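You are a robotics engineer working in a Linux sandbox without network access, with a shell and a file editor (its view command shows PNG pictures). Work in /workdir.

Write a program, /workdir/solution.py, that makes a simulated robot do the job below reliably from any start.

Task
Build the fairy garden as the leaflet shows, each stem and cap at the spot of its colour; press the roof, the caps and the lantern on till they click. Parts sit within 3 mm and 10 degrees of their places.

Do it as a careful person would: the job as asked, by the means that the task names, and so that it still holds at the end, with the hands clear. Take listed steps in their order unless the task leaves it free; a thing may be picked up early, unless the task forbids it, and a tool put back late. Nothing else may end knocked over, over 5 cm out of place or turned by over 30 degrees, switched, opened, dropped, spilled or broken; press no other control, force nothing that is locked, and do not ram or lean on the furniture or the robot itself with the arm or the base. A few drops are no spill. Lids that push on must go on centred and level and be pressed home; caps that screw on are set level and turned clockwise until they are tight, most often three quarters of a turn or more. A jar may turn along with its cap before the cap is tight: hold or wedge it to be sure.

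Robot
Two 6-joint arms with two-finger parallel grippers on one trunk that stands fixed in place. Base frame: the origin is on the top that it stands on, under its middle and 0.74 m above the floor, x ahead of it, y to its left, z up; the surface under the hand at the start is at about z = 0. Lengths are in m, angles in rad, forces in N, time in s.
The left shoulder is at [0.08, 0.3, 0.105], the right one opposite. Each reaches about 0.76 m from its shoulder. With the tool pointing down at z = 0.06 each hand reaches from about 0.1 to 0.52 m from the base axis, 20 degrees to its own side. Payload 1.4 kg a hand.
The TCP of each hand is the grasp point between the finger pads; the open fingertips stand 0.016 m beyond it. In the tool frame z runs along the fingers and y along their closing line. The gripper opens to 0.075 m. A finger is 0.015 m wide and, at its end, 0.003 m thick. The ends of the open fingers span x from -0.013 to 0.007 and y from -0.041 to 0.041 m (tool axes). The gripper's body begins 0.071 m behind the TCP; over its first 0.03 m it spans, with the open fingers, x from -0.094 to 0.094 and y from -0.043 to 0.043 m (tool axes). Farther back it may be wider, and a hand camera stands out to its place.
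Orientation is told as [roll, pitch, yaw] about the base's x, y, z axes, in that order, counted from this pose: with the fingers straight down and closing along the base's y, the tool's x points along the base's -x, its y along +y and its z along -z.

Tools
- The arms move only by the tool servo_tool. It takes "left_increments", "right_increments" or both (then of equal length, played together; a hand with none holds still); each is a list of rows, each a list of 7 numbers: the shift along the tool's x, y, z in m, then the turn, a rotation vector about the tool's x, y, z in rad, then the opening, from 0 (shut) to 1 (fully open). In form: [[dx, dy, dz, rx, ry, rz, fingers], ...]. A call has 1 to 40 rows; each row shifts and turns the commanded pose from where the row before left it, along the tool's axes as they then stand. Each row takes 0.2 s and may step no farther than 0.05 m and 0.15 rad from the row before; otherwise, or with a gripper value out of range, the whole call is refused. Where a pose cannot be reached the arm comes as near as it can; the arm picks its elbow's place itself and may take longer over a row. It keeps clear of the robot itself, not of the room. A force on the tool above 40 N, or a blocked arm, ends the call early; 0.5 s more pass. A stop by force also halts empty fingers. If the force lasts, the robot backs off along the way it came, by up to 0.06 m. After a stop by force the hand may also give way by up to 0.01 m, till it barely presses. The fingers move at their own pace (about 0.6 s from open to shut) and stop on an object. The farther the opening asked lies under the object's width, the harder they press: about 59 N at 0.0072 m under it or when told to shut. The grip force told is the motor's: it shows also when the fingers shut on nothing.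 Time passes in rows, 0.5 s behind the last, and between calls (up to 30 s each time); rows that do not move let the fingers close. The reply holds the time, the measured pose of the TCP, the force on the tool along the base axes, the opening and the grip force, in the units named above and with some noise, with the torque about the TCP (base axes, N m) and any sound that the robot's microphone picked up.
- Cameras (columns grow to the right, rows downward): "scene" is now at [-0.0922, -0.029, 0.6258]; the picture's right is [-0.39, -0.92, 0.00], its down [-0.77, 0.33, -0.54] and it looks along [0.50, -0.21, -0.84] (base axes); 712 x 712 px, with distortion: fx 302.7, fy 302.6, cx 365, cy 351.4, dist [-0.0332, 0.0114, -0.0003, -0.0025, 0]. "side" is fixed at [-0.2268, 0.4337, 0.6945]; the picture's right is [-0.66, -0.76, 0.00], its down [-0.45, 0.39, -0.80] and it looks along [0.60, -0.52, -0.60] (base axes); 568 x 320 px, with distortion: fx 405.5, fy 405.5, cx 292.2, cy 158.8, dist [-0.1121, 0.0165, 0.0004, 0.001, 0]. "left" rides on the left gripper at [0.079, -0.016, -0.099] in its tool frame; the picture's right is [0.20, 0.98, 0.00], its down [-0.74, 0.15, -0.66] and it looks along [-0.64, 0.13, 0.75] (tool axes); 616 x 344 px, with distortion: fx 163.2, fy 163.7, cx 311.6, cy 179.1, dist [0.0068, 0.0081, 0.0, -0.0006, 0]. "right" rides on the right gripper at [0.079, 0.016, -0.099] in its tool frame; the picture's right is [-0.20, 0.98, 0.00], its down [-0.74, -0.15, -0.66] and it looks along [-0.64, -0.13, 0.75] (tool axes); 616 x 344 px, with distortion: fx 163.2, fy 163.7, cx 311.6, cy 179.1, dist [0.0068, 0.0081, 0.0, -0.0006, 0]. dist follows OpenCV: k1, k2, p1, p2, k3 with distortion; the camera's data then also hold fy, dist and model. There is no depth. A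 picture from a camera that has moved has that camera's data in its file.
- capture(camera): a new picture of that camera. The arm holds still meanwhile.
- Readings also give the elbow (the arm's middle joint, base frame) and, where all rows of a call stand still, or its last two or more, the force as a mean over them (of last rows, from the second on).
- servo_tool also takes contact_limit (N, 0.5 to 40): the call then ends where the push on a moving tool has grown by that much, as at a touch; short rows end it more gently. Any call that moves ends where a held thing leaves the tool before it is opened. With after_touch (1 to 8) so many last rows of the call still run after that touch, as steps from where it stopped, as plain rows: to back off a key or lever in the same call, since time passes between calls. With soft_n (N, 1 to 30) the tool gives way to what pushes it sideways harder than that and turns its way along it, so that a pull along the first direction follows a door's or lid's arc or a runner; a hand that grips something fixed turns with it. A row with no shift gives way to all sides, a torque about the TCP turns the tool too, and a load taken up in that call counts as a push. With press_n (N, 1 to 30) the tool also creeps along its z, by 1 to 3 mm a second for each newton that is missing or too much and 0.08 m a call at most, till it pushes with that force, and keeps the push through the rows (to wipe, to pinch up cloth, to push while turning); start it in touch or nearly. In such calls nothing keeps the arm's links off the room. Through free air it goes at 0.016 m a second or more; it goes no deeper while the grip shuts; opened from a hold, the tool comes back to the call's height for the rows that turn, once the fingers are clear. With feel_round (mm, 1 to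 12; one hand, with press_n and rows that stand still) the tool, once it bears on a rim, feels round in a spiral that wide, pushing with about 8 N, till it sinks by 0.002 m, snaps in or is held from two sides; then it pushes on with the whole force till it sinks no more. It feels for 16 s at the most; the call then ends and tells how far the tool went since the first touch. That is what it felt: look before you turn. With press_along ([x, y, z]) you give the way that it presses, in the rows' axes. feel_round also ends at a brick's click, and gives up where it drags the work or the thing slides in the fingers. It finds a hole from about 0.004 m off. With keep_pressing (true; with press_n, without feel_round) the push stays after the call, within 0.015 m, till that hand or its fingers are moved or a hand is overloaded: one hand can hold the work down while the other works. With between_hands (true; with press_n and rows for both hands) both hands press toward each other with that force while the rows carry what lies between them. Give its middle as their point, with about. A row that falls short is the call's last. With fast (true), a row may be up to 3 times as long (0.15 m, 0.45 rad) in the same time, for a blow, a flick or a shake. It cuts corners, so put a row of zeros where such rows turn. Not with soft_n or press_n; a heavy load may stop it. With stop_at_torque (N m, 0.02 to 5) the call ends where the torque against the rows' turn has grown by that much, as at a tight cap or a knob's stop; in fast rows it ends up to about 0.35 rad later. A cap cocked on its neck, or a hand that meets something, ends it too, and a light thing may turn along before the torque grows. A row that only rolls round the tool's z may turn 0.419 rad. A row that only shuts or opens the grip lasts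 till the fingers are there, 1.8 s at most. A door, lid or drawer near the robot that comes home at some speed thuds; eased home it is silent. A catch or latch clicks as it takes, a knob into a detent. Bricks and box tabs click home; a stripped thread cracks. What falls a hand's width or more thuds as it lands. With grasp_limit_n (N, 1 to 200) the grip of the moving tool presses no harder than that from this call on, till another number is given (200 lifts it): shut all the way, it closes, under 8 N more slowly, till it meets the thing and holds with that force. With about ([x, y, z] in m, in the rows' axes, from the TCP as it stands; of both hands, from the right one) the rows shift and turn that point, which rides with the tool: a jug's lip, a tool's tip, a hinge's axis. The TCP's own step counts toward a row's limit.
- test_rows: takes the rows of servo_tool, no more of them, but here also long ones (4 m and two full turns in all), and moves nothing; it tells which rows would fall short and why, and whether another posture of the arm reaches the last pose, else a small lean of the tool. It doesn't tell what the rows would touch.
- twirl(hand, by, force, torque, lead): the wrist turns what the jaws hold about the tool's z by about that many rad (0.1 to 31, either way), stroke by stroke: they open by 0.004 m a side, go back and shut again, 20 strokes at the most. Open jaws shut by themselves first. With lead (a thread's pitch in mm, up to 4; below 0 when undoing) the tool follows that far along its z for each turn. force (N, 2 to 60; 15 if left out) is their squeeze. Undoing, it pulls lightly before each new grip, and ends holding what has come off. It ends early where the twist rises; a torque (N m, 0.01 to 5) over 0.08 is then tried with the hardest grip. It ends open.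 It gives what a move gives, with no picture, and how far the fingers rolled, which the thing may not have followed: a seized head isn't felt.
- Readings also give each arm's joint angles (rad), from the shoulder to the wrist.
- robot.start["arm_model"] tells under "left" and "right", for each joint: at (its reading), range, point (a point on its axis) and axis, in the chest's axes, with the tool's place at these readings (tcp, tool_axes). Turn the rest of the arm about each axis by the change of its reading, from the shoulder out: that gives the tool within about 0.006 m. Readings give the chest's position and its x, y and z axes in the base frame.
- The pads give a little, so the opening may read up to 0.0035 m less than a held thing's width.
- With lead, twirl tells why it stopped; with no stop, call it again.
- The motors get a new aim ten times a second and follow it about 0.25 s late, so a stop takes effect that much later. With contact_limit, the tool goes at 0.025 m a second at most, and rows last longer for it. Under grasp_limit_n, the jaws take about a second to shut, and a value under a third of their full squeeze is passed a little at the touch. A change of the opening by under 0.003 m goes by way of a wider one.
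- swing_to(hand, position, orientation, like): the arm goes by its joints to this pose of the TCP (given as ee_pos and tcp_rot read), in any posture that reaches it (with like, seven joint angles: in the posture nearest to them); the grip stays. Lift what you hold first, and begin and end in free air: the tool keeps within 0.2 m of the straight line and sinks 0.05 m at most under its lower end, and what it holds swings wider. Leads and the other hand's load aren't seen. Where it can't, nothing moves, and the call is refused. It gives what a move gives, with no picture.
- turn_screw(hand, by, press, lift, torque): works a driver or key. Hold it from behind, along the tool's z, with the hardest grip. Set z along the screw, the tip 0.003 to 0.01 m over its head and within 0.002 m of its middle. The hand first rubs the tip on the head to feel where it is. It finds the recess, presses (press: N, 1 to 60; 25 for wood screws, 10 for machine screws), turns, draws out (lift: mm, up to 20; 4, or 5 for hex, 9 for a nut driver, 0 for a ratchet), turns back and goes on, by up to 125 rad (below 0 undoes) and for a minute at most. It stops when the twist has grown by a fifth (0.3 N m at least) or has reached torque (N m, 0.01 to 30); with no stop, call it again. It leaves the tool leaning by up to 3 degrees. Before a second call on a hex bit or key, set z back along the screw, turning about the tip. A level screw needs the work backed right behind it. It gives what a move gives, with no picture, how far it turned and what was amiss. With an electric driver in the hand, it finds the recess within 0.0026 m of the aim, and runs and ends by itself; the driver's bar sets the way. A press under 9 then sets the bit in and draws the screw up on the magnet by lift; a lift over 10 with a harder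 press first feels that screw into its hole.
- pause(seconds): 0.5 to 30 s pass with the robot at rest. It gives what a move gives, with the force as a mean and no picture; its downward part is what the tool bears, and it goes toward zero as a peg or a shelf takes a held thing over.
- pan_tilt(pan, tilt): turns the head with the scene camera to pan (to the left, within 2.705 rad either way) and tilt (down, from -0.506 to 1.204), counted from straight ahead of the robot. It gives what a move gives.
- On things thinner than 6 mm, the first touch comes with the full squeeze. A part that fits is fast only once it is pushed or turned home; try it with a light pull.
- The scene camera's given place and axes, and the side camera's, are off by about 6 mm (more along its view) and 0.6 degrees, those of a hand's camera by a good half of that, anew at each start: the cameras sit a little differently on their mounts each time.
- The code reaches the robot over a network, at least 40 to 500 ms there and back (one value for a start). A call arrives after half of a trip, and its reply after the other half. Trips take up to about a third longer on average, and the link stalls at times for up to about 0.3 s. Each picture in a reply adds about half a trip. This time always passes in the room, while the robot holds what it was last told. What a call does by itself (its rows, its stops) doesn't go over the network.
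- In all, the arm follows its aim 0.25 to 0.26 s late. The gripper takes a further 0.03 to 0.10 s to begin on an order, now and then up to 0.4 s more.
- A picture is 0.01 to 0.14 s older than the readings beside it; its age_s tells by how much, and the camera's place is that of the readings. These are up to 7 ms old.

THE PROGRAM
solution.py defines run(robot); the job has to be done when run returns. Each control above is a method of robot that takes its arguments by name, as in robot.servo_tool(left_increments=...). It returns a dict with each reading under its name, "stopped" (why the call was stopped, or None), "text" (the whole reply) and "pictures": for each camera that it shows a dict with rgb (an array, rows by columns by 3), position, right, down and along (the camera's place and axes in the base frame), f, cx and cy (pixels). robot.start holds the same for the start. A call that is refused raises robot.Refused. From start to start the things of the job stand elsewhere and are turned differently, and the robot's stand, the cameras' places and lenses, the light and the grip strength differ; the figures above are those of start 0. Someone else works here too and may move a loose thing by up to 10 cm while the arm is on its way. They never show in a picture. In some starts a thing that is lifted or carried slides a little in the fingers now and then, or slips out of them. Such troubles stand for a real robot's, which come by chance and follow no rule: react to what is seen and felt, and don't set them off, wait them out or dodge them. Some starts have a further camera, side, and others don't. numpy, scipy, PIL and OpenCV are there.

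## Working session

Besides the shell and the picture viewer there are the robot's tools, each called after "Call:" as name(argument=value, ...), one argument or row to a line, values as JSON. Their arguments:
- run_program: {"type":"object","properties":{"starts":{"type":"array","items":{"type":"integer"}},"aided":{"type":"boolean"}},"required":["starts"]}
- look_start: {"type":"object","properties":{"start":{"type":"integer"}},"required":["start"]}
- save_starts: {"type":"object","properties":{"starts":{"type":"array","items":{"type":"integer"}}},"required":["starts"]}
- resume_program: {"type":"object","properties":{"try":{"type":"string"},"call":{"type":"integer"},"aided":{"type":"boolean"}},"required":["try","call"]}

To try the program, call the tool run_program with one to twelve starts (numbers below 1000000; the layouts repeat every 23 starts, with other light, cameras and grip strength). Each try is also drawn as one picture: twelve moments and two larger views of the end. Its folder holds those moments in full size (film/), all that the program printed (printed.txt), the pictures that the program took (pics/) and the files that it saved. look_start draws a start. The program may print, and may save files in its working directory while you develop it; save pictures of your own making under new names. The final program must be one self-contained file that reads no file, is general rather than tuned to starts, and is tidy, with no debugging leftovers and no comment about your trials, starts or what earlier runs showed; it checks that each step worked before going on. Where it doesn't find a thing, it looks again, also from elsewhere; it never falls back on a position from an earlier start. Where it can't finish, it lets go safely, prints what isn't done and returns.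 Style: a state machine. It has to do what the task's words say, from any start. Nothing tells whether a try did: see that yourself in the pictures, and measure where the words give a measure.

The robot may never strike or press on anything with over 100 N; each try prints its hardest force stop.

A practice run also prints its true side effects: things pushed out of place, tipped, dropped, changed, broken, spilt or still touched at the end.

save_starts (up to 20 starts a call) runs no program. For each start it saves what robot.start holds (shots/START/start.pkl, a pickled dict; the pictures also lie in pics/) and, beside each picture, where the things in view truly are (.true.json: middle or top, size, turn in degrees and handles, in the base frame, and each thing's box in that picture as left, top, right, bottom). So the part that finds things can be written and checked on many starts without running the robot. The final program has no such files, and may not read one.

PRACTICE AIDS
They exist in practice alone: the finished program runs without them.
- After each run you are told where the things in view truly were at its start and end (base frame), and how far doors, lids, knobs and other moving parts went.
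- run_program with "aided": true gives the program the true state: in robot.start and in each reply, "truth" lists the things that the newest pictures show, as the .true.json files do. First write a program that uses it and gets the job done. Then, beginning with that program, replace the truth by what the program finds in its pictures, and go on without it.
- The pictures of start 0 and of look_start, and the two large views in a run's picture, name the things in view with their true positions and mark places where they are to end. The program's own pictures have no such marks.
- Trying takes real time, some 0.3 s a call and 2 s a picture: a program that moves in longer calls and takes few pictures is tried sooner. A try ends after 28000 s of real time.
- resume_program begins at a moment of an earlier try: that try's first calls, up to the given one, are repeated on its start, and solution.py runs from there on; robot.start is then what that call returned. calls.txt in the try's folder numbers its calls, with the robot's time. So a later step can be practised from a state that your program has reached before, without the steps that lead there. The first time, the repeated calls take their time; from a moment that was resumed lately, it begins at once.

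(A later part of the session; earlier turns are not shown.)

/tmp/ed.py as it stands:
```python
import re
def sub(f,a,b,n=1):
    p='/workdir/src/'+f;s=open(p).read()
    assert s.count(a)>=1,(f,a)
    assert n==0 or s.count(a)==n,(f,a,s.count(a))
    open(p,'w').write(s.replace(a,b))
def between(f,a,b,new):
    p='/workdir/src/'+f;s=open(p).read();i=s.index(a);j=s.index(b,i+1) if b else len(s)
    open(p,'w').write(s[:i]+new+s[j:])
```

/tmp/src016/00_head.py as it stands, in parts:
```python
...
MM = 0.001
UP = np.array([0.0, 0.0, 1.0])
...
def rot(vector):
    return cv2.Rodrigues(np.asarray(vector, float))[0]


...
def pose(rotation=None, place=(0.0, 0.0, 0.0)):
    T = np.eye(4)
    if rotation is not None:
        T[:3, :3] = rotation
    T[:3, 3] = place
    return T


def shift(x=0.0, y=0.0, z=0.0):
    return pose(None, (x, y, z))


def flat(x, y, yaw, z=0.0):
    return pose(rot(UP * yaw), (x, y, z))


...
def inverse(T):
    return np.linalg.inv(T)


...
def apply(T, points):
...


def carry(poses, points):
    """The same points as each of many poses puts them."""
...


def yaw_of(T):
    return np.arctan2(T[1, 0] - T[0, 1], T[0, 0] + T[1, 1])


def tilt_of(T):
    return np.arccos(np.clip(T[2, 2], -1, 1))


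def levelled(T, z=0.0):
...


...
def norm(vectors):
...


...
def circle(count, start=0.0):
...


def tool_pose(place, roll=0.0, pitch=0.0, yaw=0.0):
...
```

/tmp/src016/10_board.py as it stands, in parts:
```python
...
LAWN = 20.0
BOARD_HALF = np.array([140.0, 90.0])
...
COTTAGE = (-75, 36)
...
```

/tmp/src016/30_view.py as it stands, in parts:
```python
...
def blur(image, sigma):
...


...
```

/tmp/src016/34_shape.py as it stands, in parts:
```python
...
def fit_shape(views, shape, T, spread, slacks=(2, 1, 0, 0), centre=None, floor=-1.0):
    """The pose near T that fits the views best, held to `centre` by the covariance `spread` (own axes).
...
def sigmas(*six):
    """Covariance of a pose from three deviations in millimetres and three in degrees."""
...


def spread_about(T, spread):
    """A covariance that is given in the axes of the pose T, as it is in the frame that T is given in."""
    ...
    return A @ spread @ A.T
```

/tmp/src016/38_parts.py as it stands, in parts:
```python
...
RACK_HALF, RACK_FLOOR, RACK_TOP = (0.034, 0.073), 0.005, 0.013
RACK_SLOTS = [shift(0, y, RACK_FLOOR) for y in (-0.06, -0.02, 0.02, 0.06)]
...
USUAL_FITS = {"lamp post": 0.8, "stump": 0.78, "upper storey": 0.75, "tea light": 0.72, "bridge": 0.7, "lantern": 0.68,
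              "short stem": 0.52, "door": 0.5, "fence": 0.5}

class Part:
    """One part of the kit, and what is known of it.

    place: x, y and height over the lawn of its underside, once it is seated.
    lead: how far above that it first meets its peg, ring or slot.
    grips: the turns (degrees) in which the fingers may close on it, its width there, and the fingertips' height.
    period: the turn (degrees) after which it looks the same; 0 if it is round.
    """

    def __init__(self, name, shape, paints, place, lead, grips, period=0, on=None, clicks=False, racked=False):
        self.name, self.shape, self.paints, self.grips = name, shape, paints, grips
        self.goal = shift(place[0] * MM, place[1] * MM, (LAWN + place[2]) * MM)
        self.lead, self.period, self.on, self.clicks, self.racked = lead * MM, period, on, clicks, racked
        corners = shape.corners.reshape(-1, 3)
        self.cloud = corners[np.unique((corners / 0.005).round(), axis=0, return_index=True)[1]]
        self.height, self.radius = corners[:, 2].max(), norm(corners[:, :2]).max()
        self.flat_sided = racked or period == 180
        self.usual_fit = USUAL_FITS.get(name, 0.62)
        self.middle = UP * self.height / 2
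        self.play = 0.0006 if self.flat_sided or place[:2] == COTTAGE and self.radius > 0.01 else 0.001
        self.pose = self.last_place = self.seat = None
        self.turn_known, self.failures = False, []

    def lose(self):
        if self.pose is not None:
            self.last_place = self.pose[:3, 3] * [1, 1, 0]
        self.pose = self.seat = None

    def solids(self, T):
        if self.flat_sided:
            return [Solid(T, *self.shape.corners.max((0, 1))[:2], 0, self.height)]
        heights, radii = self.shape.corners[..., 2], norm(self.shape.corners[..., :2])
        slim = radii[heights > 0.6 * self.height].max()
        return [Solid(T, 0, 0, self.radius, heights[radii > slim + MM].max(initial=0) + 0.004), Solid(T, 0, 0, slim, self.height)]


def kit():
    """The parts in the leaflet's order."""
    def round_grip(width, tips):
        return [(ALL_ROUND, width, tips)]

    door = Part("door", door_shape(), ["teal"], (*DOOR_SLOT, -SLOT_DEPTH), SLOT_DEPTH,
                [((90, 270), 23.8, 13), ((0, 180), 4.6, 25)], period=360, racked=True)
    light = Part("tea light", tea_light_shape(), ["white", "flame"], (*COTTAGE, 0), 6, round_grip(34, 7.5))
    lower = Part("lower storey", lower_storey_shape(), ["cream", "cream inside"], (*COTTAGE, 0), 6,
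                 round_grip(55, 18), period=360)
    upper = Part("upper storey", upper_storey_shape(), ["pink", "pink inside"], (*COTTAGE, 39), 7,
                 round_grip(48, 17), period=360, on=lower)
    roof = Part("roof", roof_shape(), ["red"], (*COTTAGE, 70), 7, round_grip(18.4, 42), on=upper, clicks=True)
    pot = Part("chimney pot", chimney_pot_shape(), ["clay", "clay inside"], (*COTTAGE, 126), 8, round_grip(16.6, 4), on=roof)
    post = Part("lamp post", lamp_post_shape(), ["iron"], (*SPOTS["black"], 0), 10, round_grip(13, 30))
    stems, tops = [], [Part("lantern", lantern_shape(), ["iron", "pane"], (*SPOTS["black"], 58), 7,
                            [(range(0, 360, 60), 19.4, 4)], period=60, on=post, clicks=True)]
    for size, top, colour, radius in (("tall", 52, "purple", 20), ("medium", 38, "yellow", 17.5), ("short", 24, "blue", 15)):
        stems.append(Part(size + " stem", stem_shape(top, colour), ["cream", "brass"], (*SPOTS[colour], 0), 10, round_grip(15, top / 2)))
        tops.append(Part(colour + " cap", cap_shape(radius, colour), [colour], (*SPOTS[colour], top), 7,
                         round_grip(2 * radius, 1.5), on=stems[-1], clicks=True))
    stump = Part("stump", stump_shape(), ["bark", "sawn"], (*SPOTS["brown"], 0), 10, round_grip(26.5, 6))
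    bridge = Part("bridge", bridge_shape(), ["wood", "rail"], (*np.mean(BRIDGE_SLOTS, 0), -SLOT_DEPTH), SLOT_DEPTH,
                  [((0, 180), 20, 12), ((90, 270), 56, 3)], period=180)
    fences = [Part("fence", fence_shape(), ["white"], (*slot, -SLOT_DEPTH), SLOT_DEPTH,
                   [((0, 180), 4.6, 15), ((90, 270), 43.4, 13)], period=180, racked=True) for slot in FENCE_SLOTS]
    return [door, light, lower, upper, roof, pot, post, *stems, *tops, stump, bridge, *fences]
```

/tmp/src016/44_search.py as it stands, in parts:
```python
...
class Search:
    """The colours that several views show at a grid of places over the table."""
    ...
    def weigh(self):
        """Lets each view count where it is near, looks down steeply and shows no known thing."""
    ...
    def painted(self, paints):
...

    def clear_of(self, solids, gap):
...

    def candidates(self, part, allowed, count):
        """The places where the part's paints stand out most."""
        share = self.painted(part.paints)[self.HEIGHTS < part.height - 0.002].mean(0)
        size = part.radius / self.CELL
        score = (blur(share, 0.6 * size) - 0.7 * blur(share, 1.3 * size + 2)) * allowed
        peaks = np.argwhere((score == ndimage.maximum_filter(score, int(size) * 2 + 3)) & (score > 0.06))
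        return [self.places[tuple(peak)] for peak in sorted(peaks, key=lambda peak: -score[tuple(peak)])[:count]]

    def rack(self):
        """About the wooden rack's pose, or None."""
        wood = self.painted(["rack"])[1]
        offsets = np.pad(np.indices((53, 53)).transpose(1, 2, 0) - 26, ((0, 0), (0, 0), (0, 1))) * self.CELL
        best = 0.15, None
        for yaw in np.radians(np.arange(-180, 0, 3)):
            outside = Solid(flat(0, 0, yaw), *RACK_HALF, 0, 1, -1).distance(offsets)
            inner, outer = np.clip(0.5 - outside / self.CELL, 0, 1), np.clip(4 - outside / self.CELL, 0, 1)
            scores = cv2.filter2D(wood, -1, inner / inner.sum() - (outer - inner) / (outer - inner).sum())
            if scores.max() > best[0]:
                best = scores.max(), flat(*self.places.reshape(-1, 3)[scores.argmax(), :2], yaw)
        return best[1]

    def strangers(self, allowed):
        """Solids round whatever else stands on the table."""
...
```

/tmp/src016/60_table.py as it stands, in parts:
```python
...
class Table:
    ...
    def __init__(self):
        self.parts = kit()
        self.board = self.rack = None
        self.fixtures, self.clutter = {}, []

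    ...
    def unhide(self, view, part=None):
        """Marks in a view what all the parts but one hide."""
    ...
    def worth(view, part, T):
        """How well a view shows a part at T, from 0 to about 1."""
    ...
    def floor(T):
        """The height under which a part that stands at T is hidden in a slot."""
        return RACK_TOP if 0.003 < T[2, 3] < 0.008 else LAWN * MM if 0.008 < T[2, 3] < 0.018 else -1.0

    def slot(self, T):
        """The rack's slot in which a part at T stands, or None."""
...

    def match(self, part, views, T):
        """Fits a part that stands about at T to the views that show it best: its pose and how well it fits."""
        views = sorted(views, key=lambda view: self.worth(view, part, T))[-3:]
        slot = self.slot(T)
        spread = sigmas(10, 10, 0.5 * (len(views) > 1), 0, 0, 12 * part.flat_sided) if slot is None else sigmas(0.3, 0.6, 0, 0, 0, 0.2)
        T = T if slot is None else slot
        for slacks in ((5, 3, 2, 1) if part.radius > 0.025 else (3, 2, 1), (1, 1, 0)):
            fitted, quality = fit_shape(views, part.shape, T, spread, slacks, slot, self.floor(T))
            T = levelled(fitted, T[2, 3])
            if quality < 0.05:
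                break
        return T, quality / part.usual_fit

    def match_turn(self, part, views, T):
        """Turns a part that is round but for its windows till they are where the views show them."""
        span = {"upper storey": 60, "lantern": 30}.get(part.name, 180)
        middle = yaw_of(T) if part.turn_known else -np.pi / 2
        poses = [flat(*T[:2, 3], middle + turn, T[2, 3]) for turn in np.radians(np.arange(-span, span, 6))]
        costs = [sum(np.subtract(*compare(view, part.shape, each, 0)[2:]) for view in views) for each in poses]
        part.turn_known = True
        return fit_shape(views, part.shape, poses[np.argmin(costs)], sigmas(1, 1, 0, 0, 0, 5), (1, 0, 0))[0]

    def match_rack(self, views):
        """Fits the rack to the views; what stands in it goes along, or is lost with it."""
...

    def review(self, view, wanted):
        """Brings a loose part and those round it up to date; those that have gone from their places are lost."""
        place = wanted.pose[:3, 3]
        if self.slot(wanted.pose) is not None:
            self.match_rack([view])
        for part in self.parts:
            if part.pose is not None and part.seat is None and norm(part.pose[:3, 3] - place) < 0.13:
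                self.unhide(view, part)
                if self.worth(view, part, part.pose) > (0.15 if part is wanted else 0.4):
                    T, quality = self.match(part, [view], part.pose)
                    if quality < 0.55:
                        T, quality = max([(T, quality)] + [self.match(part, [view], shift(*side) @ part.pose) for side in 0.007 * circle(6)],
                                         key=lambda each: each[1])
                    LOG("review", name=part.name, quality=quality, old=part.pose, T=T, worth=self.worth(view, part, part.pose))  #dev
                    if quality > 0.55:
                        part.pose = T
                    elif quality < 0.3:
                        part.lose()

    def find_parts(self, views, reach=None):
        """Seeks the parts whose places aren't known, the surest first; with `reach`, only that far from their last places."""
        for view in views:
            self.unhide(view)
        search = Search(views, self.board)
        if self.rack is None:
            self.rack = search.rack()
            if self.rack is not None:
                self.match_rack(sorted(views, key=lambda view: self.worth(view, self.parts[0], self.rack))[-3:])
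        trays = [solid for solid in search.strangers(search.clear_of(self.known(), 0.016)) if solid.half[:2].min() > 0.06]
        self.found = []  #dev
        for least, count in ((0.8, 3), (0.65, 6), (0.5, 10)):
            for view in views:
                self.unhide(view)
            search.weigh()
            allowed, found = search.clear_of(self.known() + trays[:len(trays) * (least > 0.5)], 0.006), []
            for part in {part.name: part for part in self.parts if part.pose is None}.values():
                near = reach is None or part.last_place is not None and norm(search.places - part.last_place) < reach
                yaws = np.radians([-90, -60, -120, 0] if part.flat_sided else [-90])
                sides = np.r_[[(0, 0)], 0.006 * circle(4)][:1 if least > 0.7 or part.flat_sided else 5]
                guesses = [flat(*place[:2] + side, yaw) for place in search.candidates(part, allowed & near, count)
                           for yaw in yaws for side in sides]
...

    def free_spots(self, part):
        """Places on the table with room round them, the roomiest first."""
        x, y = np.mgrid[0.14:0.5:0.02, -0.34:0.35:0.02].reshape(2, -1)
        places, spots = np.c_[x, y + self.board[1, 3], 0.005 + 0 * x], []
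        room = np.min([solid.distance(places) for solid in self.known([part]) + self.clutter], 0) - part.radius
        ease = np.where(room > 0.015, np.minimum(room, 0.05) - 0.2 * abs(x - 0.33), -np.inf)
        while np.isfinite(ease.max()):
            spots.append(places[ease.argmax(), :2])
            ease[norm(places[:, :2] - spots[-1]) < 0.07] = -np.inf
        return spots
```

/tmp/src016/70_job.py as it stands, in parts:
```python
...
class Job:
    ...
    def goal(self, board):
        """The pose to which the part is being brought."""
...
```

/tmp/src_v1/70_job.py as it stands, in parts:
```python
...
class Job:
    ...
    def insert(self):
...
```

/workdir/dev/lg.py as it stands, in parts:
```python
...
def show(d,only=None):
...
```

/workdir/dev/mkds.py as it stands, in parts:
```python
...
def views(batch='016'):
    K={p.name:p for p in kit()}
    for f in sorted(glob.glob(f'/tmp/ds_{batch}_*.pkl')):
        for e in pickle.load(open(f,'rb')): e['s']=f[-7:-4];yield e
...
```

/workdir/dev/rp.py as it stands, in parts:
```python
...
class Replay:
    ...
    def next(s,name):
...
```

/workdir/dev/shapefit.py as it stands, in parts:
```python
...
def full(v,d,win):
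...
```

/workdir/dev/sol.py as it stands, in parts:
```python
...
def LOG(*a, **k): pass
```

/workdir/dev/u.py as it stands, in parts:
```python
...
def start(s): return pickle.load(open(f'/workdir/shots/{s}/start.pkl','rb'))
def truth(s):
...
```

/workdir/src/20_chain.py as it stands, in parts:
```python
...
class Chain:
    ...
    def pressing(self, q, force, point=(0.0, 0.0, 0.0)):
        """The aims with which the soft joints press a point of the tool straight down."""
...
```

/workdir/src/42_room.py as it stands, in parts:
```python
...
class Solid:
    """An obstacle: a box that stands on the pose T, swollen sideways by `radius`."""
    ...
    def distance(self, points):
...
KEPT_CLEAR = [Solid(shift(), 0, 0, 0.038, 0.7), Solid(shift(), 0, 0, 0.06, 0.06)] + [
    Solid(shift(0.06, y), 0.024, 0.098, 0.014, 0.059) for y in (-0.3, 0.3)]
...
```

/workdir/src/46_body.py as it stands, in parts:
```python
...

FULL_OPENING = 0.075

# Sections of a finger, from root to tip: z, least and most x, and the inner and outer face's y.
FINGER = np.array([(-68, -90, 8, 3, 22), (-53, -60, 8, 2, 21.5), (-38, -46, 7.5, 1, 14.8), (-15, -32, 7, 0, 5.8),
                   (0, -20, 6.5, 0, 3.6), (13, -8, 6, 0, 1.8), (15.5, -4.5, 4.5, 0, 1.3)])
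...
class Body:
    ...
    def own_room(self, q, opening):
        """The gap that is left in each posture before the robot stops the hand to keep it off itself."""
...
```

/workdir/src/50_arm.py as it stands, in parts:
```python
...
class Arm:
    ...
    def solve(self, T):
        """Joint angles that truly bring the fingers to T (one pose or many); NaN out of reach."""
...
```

```bash
cd /workdir && cat > src/55_grip.py <<'E'


# ---------------------------------------------------------------- choosing a grip

GAPS = np.array([0.011, 0.0075, 0.005])
HEADROOM = 0.078


def holds_on(part, start, turns, width, tips):
    """The poses, in a part's frame, in which the tool can close on it where it stands or lies."""
    middle = apply(start, (tips + 0.006) * UP)
    low = max(middle[2] - 0.006, apply(start, part.cloud)[:, 2].min() + 0.0005)
    turns = [turn for turn in np.radians(turns) if abs(np.cos(turn) * start[2, 1]) < 0.05]
    leans = [tool_pose(0, 0, pitch) @ shift(*-PAD) for pitch in np.linspace(0.9, -0.9, 13 if len(turns) > 2 else 37)]
    leans = np.array([shift(z=-apply(T, FINGERTIPS)[:, 2].min()) @ T for T in leans])
    holds = np.reshape([inverse(start) @ flat(*middle[:2], yaw_of(start) + turn, low) @ leans for turn in turns], (-1, 4, 4))
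    x, y, z = np.moveaxis(carry(inverse(holds), part.cloud), -1, 0) / MM
    by_fingers = (z < 16) & (x > np.interp(z, FINGER[:, 0], FINGER[:, 1])) & (x < 8)
    return holds[~(by_fingers & (abs(y) > width / MM / 2 + 3)).any(1)]


def way_out(tools, lift, rise):
    """Three poses from low to high: straight up by `lift`, then on up to `rise`, backwards if the tool leans far."""
    back = -tools[..., :3, 2]
    way = np.array([tools] * 3)
    way[1:, ..., 2, 3] += lift
    way[2, ..., :3, 3] += (rise - lift) * np.where(back[..., 2:] < 0.87, back / np.maximum(back[..., 2:], 0.5), UP)
    return way


class Reach:
    """How well an arm can bring its fingers down to each of many poses, round a part of some width, and press there."""

    def __init__(self, arm, tools, width, lift, ground, solids, force=0.0):
        self.lift, self.rise = lift, max(HEADROOM - ground, lift + 0.008)
        _, first, index = np.unique(tools.reshape(-1, 16).round(4) + 0, axis=0, return_index=True, return_inverse=True)
        q = arm.solve(way_out(tools.reshape(-1, 4, 4)[first], lift, self.rise))
        margin = arm.chain.margin(q).min(0)
        strain = abs(np.nan_to_num(q[0]) - arm.chain.ZERO) @ [0, 0, 0, 0, 4, 0.5] + 0.1 / np.maximum(margin, 0.04)
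        rooms, openings, left = np.full(len(first), -1.0), np.zeros(len(first)), np.flatnonzero(margin > 0.04)
        for gap in GAPS[::-1]:
            opening = min(width + 2 * gap, FULL_OPENING)
            room = np.minimum(arm.body.room(q[:, left], solids, opening, enough=0.012).min(0), gap - 0.002)
            left, room = left[room > rooms[left]], room[room > rooms[left]]
            rooms[left], openings[left] = room, opening
            left = left[room > gap - 0.0021]
        free = rooms > 0.001
        if force and free.any():
            strain[free] += np.clip(-arm.body.own_room(arm.chain.pressing(q[0, free], force), width) / MM + 2, 0, force)
        scores = np.where(free, -24 / (rooms / MM + 1.5) - strain, -np.inf)
        self.score, self.room, self.opening = (each[index].reshape(tools.shape[:-2]) for each in (scores, rooms, openings))

    def berth(self, *index):
        return Berth(self.opening[index], self.lift, self.rise, self.room[index])


class Berth:
    """How the hand comes down to a part, or goes up from it."""

    def __init__(self, opening, lift, rise, room):
        self.opening, self.lift, self.rise, self.room = opening, lift, rise, room

    def way(self, tool):
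        return way_out(tool, self.lift, self.rise)


class Grip:
    """A way to take a part up and set it down: the tool's pose on it, and the turn it is given where it is set."""

    def __init__(self, arm, hold, roll, width, pick, place, score):
        self.arm, self.hold, self.roll, self.width = arm, hold, roll, width
        self.pick, self.place, self.score = pick, place, score
        self.pinch = pose(np.c_[np.cross(hold[:3, 1], UP), hold[:3, 1], UP], apply(hold, PAD))

    def likeness(self, other):
        return (self.arm is other.arm) * np.exp(-(norm(between(self.hold, other.hold)[3:]) / 0.5) ** 2)


def find_grips(arm, part, start, goal, rolls, costs, solids):
    """The grips by which the arm can take the part from a pose to a goal, where it is turned by one of the rolls."""
    grips, force = [], 0 if goal[2, 3] == 0 else 14 if part.clicks else 5
    for number, (turns, width, tips) in enumerate(part.grips):
        width, tips = width * MM, tips * MM
        lifts = [max(((part.cloud - tips * UP) @ T[..., 2, :3].T).max() + 0.005, 0.025) for T in (start, rolls)]
        holds = holds_on(part, start, turns, width, tips)
        pick = Reach(arm, start @ holds, width, lifts[0], apply(start, part.cloud)[:, 2].min(), solids)
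        level = abs(holds[:, :3, 1] @ rolls[:, 2, :3].T) < 0.05
        pairs = np.argwhere(level & np.isfinite(pick.score)[:, None])
        place = Reach(arm, goal @ rolls[pairs[:, 1]] @ holds[pairs[:, 0]], width, lifts[1], goal[2, 3], solids, force)
        pitches = np.arcsin(holds[:, 2, 0])
        ease = pick.score - 3 * abs(pitches + 0.05) - 12 * np.maximum(-pitches - 0.3, 0) ** 2 - 3 * number
        scores = place.score + ease[pairs[:, 0]] - costs[pairs[:, 1]]
        order = np.argsort(-scores)[:np.isfinite(scores).sum()]
        for n in order[np.unique(pairs[order, 0], return_index=True)[1]]:
            i, k = pairs[n]
            grips.append(Grip(arm, holds[i], rolls[k], width, pick.berth(i), place.berth(n), scores[n]))
    return grips


class Mouth:
    """Where the held part would seem to be if it truly sat in its place, as its touches there show."""

    CELL = 0.00025
    OFFSETS = (np.stack(np.indices((65, 65, 49)), -1) - [32, 32, 24]) * CELL

    def __init__(self, part, ray):
        """ray: the direction in which the camera sees the part, along which it tells least."""
        along = self.OFFSETS @ ray
        across = norm(self.OFFSETS - along[..., None] * ray)
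        self.odds = (1 + (along * max(abs(ray[2]), 0.5) / 0.002) ** 2 + (across / 0.001) ** 2) ** -3
        self.part, self.aim, self.misses = part, np.zeros(3), 0

    def touched(self, place, pressed):
        """Takes in where the part seemed to come to rest. Returns the chance that it is in or, if pressed, home."""
        def near(height):
            return 0.9 / (1 + ((z - height) / 0.7) ** 2) ** 2

        lead, z = self.part.lead / MM, (place[2] - self.OFFSETS[..., 2]) / MM
        fits = 0.9 * np.exp(-(norm(place[:2] - self.OFFSETS[..., :2]) / (self.part.play + 0.0002)) ** 3)
        partway = ((z > -0.5) & (z < lead - 1)) / lead
        inside = self.odds * (fits + 0.02) * (0.85 * near(0) + 0.15 * partway if pressed else partway)
        self.odds = inside + self.odds * ((1 - fits) * near(lead - 0.3) + 0.0002)
        chance = inside[z < (3 if pressed else lead)].sum() / self.odds.sum()
        self.odds /= self.odds.sum()
        return chance

    def aim_anew(self, aside=False):
        """Aims at the likeliest place or, to learn the height of the rim, beside it."""
        best = blur(self.odds.sum(2), 0.7 * self.part.play / self.CELL).argmax()
        self.aim = np.r_[self.OFFSETS[:, :, 0, :2].reshape(-1, 2)[best] + 0.0025 * aside, (self.odds * self.OFFSETS[..., 2]).sum()]
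        self.odds = ndimage.gaussian_filter(self.odds, 0.6)
        self.misses += 1
E
cat > /tmp/e3.py <<'E'
import sys;sys.path.insert(0,'/tmp')
from ed import *
sub('46_body.py','''FULL_OPENING = 0.075
''','''FULL_OPENING = 0.075
FINGERTIPS = np.array([(-6, 0, 16), (6, 0, 16)]) * MM
PAD = np.array([-0.001, 0, 0.01])
''')
sub('00_head.py','''    return np.arctan2(T[1, 0] - T[0, 1], T[0, 0] + T[1, 1])''','''    return np.arctan2(T[..., 1, 0], T[..., 0, 0])''')
sub('00_head.py','np.clip(T[2, 2], -1, 1)','np.clip(T[..., 2, 2], -1, 1)')
between('38_parts.py','class Part:','    def lose','''class Part:
    """One part of the kit, and what is known of it.

    place: x, y and height over the lawn of its underside, once it is seated.
    lead: how far above that it first meets its peg, ring or slot.
    grips: the turns (degrees) in which the fingers may close on it, its width there, and the fingertips' height.
    period: the turn (degrees) after which it looks the same; 0 if it is round.
    after: the part that has to be seated first.
    """

    def __init__(self, name, shape, paints, place, lead, grips, period=0, after=None, clicks=False, racked=False):
        self.name, self.shape, self.paints, self.grips = name, shape, paints, grips
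        self.goal = shift(place[0] * MM, place[1] * MM, (LAWN + place[2]) * MM)
        self.lead, self.period, self.after, self.clicks, self.racked = lead * MM, period, after, clicks, racked
        self.rolls = np.array([flat(0, 0, np.radians(turn)) for turn in range(0, 360, period or 15)])
        corners = shape.corners.reshape(-1, 3)
        self.cloud = corners[np.unique((corners / 0.005).round(), axis=0, return_index=True)[1]]
        self.height, self.radius = corners[:, 2].max(), norm(corners[:, :2]).max()
        self.flat_sided = racked or period == 180
        self.usual_fit = USUAL_FITS.get(name, 0.62)
        self.play = 0.0006 if self.flat_sided or place[:2] == COTTAGE and self.radius > 0.01 else 0.001
        self.middle = UP * np.average(shape.centres[:, 2], weights=shape.areas)
        self.pose = self.last_place = self.seat = None
        self.turn_known, self.failures, self.stopovers = False, [], 0

    def tipped(self, angle):
        """Its pose on the table when it is tipped about its x axis."""
        T = pose(rot([angle, 0, 0])) @ shift(*-self.middle)
        return shift(z=-apply(T, self.shape.corners)[..., 2].min()) @ T

    def rests(self):
        """The angles by which it can be tipped and stay so, and the least angle from which it tips over."""
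        angles = np.radians(np.arange(181))
        heights = np.array([apply(self.tipped(angle), self.middle)[2] for angle in angles])
        rests = angles[heights == ndimage.minimum_filter1d(heights, 21, mode="mirror")]
        return np.union1d(0, rests), angles[np.argmax(np.diff(heights) < 0)]

''')
sub('38_parts.py',' on=',' after=',0)
sub('38_parts.py','round_grip(55, 18), period=360)','round_grip(55, 18), period=360, after=light)')
sub('38_parts.py','''7, round_grip(18.4, 42), after=upper''','''7, round_grip(18.4, 42) + round_grip(32.8, -5),
                after=upper''')
sub('38_parts.py','''"""The parts in the leaflet's order."""''','''"""The parts of each step of the leaflet."""''')
sub('38_parts.py','[door, light, lower, upper, roof, pot, post, *stems, *tops, stump, bridge, *fences]','[[door, light], [lower], [upper], [roof], [pot], [post, *stems], tops, [stump, bridge], fences]')
sub('60_table.py','''        self.parts = kit()
''','''        self.steps = kit()
        self.parts = sum(self.steps, [])
''')
E
python3 /tmp/e3.py; ./build.sh rec.py; cd dev; export OMP_NUM_THREADS=1 OPENBLAS_NUM_THREADS=1; sed -i 's/for p in kit()/for p in sum(kit(),[])/' *.py; python3 - <<'E'
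from ld import *
for p in sum(kit(),[]):
    t=time.time();r,e=p.rests();print(p.name,np.degrees(r),np.degrees(e).round(),p.middle[2].round(4),round(time.time()-t,2))
print(tool_pose(0,0,-.5))
E
```

```text
door [  0.  89. 180.] 7.0 0.018 0.0
tea light [  0.  90. 133.] 65.0 0.0091 0.01
lower storey [  0.  88. 180.] 45.0 0.0238 0.01
upper storey [  0.  53.  94. 180.] 48.0 0.0187 0.01
roof [  0. 130.] 75.0 0.0197 0.01
chimney pot [  0.  90. 180.] 38.0 0.0106 0.01
lamp post [ 0. 95.] 24.0 0.0253 0.01
tall stem [ 0. 95.] 21.0 0.0245 0.01
medium stem [ 0. 97.] 27.0 0.0179 0.01
short stem [  0. 102. 180.] 39.0 0.0115 0.01
lantern [  0.  90. 135.] 38.0 0.0111 0.01
purple cap [  0. 173.] 69.0 0.0087 0.01
yellow cap [  0. 173.] 68.0 0.0081 0.01
blue cap [  0. 173.] 67.0 0.0075 0.01
stump [  0.  96. 180.] 58.0 0.0092 0.01
bridge [  0.  90. 180.] 35.0 0.0143 0.01
fence [  0.  90. 180.] 10.0 0.0133 0.01
fence [  0.  90. 180.] 10.0 0.0133 0.01
fence [  0.  90. 180.] 10.0 0.0133 0.01
[[-0.8776  0.      0.4794  0.    ]
 [ 0.      1.      0.      0.    ]
 [-0.4794  0.     -0.8776  0.    ]
 [ 0.      0.      0.      1.    ]]
```

```bash
cd /workdir && cat > /tmp/e4.py <<'E'
import sys;sys.path.insert(0,'/tmp')
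from ed import *
between('38_parts.py','    def rests(self','    def lose','''    def balance(self):
        """The angles by which it can be tipped and stay so, and the least angle from which it tips over."""
        angles = np.radians(np.arange(120 if self.racked else 181))
        heights = np.array([apply(self.tipped(angle), self.middle)[2] for angle in angles])
        rests = angles[(heights == ndimage.minimum_filter1d(heights, 41, mode="mirror")) | (angles == 0)]
        return np.union1d(rests, -rests * (self.name == "door")), angles[np.argmax(np.diff(heights) < 0)]

    def stands(self):
        return tilt_of(self.pose) < 0.1

''')
sub('38_parts.py','''        self.pose = self.last_place = self.seat = None
''','''        self.rests, self.brink = self.balance()
        self.pose = self.last_place = self.seat = None
''')
sub('60_table.py','''        return RACK_TOP if 0.003 < T[2, 3] < 0.008 else LAWN * MM if 0.008 < T[2, 3] < 0.018 else -1.0''',
'''        foot = T[2, 3] * (tilt_of(T) < 0.1)
        return RACK_TOP if 0.003 < foot < 0.009 else LAWN * MM if 0.009 < foot < 0.017 else -1.0''')
between('60_table.py','    def match(self','    def match_turn','''    def match(self, part, views, T):
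        """Fits a part that rests about at T to the views that show it best: its pose and how well it fits."""
        views = sorted(views, key=lambda view: self.worth(view, part, T))[-3:]
        slot = self.slot(T)
        T = T if slot is None else slot
        rest = inverse(levelled(T @ shift(*part.middle))) @ T
        spread = sigmas(10, 10, 0.5, 0, 0, 12 * (part.flat_sided or 0.1 < tilt_of(T) < 3)) if slot is None else sigmas(0.3, 0.6, 0, 0, 0, 0.2)
        for slacks in ((5, 3, 2, 1) if part.radius > 0.025 or tilt_of(T) > 0.1 else (3, 2, 1), (1, 1, 0)):
            fitted, quality = fit_shape(views, part.shape, T, spread_about(inverse(rest), spread), slacks, slot, self.floor(T))
            T = levelled(fitted @ inverse(rest)) @ rest
            if quality < 0.05:
                break
        return T, quality / part.usual_fit

''')
sub('60_table.py','''        span = {"upper storey": 60, "lantern": 30}.get(part.name, 180)
''','''        span = {"upper storey": 60, "lantern": 30}.get(part.name, 180)
''')
between('60_table.py','    def review(self','    def free_spots','''    def review(self, view, wanted):
        """Brings a loose part and those round it up to date. Returns whether all of them are still there."""
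        place, known = wanted.pose[:3, 3], [part for part in self.parts if part.pose is not None]
        if self.slot(wanted.pose) is not None:
            self.match_rack([view])
        for part in known:
            if part.pose is not None and part.seat is None and norm(part.pose[:3, 3] - place) < 0.13:
                self.unhide(view, part)
                if self.worth(view, part, part.pose) > (0.15 if part is wanted else 0.4):
                    T, quality = self.match(part, [view], part.pose)
                    if quality < 0.55:
                        T, quality = max([(T, quality)] + [self.match(part, [view], shift(*side) @ part.pose) for side in 0.007 * circle(6)],
                                         key=lambda each: each[1])
                    LOG("review", name=part.name, quality=quality, old=part.pose, T=T, worth=self.worth(view, part, part.pose))  #dev
                    if quality > 0.55:
                        part.pose = T
                    elif quality < 0.3:
                        part.lose()
        return all(part.pose is not None for part in known)

    def guesses(self, search, part, areas, count):
        """Poses worth trying for a part; one that has been lost may have fallen over, or onto the lawn."""
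        guesses, lost = [], part.last_place is not None
        if part.racked and self.rack is not None:
            guesses = [self.rack @ slot for slot in RACK_SLOTS]
        for angle in part.rests if lost else [] if guesses else [0]:
            rest, round_from_above = part.tipped(angle), not part.flat_sided and not 0 < abs(angle) < 3
            yaws = np.radians([-90] if round_from_above else np.arange(-90, 270 if angle else 90, 30))
            sides = np.r_[[(0, 0)], 0.006 * circle(4)][:5 if count > 1 and round_from_above else 1]
            for ground, allowed in areas[:1 + lost]:
                places = search.candidates(part.paints, apply(rest, part.cloud), ground, allowed, count * (1 if lost else 3))
                guesses += [flat(*place[:2] + side, yaw, ground) @ rest for place in places for yaw in yaws for side in sides]
        return guesses

    def find_parts(self, views, reach=None):
        """Seeks the parts whose places aren't known, the surest first; with `reach`, only that far from their last places."""
        for view in views:
            self.unhide(view)
        search = Search(views, self.board)
        if self.rack is None:
            self.rack = search.rack()
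            if self.rack is not None:
                self.match_rack(sorted(views, key=lambda view: self.worth(view, self.parts[0], self.rack))[-3:])
        trays = [solid for solid in search.strangers(search.clear_of(self.known(), 0.016)) if solid.half[:2].min() > 0.06]
        lawn = ~search.clear_of([Solid(self.board, *BOARD_HALF * MM, 0, 1)], 0)
        for least, count in ((0.8, 1), (0.65, 2), (0.5, 4)):
            for view in views:
                self.unhide(view)
            search.weigh()
            bare, found = search.clear_of(self.known() + trays[:len(trays) * (least > 0.5)], 0.006), []
            for part in {part.name: part for part in self.parts if part.pose is None}.values():
                near = reach is None or part.last_place is not None and norm(search.places - part.last_place) < reach
                for guess in self.guesses(search, part, [(0, bare & near), (LAWN * MM, lawn & near)], count):
                    found.append((*self.match(part, views, guess), part.name))
            for T, quality, name in sorted(found, key=lambda each: -each[1]):
                part = next((part for part in self.parts if part.name == name and part.pose is None), None)
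                if part and quality > least and all(norm(apply(other.pose, other.middle) - apply(T, part.middle)) > 0.02
                                                    for other in self.parts if other.pose is not None):
                    part.pose, part.turn_known = T, False
                    self.clutter = [solid for solid in self.clutter if solid.distance(T[:3, 3] + 0.005 * UP) > 0.005]
                    LOG("found", name=name, quality=quality, T=T)  #dev
        if reach is None:
            self.clutter = search.strangers(search.clear_of(self.known(), 0.016) & search.clear_of(KEPT_CLEAR, 0.06))

''')
between('44_search.py','    def candidates','    def rack(self','''    def candidates(self, paints, cloud, ground, allowed, count):
        """The places where a thing of these paints, and of the cloud's size, stands out most over some ground."""
        heights = self.HEIGHTS - ground
        share = self.painted(paints)[(heights > 0) & (heights < max(cloud[:, 2].max() - 0.002, 0.005))].mean(0)
        size = np.ptp(cloud[:, :2], axis=0).mean() / 2 / self.CELL
        score = (blur(share, 0.6 * size) - 0.7 * blur(share, 1.3 * size + 2)) * allowed
        peaks = np.argwhere((score == ndimage.maximum_filter(score, int(size) * 2 + 3)) & (score > 0.06))
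        return [self.places[tuple(peak)] for peak in sorted(peaks, key=lambda peak: -score[tuple(peak)])[:count]]

''')
E
python3 /tmp/e4.py; grep -n "turn_known" src/*.py; cd dev; export OMP_NUM_THREADS=1 OPENBLAS_NUM_THREADS=1; python3 - <<'E'
from u import *
import collections
Y=collections.defaultdict(list)
for s in range(23):
    for t in truth(s): Y[t['name']].append((t['yaw'],*t['centre'][:2]))
for k,v in Y.items():
    v=np.array(v);print(k,v.min(0),v.max(0))
E
```

```text
src/38_parts.py:39:        self.turn_known, self.failures, self.stopovers = False, [], 0
src/60_table.py:109:        middle = yaw_of(T) if part.turn_known else -np.pi / 2
src/60_table.py:112:        part.turn_known = True
src/60_table.py:189:                    part.pose, part.turn_known = T, False
garden base [-106.       0.259   -0.39 ] [-77.      0.347  -0.083]
electric tea light [-126.       0.08    -0.323] [-55.      0.225   0.094]
lower storey [-123.       0.239   -0.187] [-56.      0.31    0.122]
upper storey [-115.       0.316   -0.265] [-75.      0.468   0.14 ]
chimney pot [-122.       0.356   -0.235] [-62.      0.523   0.13 ]
cottage door [-104.       0.087   -0.097] [-71.      0.232   0.212]
picket fence [-104.       0.125   -0.101] [-71.      0.351   0.218]
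tall stem [-127.       0.249   -0.588] [-53.      0.476  -0.198]
medium stem [-123.       0.261   -0.689] [-60.      0.466  -0.32 ]
short stem [-129.       0.25    -0.709] [-58.      0.508  -0.431]
lamp post [-126.       0.363   -0.616] [-58.      0.501  -0.271]
tree stump [-127.       0.413   -0.734] [-54.      0.581  -0.422]
little bridge [-115.       0.066   -0.639] [-62.      0.33   -0.355]
cottage roof [-111.       0.352   -0.104] [-66.      0.545   0.224]
toadstool cap [-84.      0.272  -0.393] [-84.      0.272  -0.393]
```

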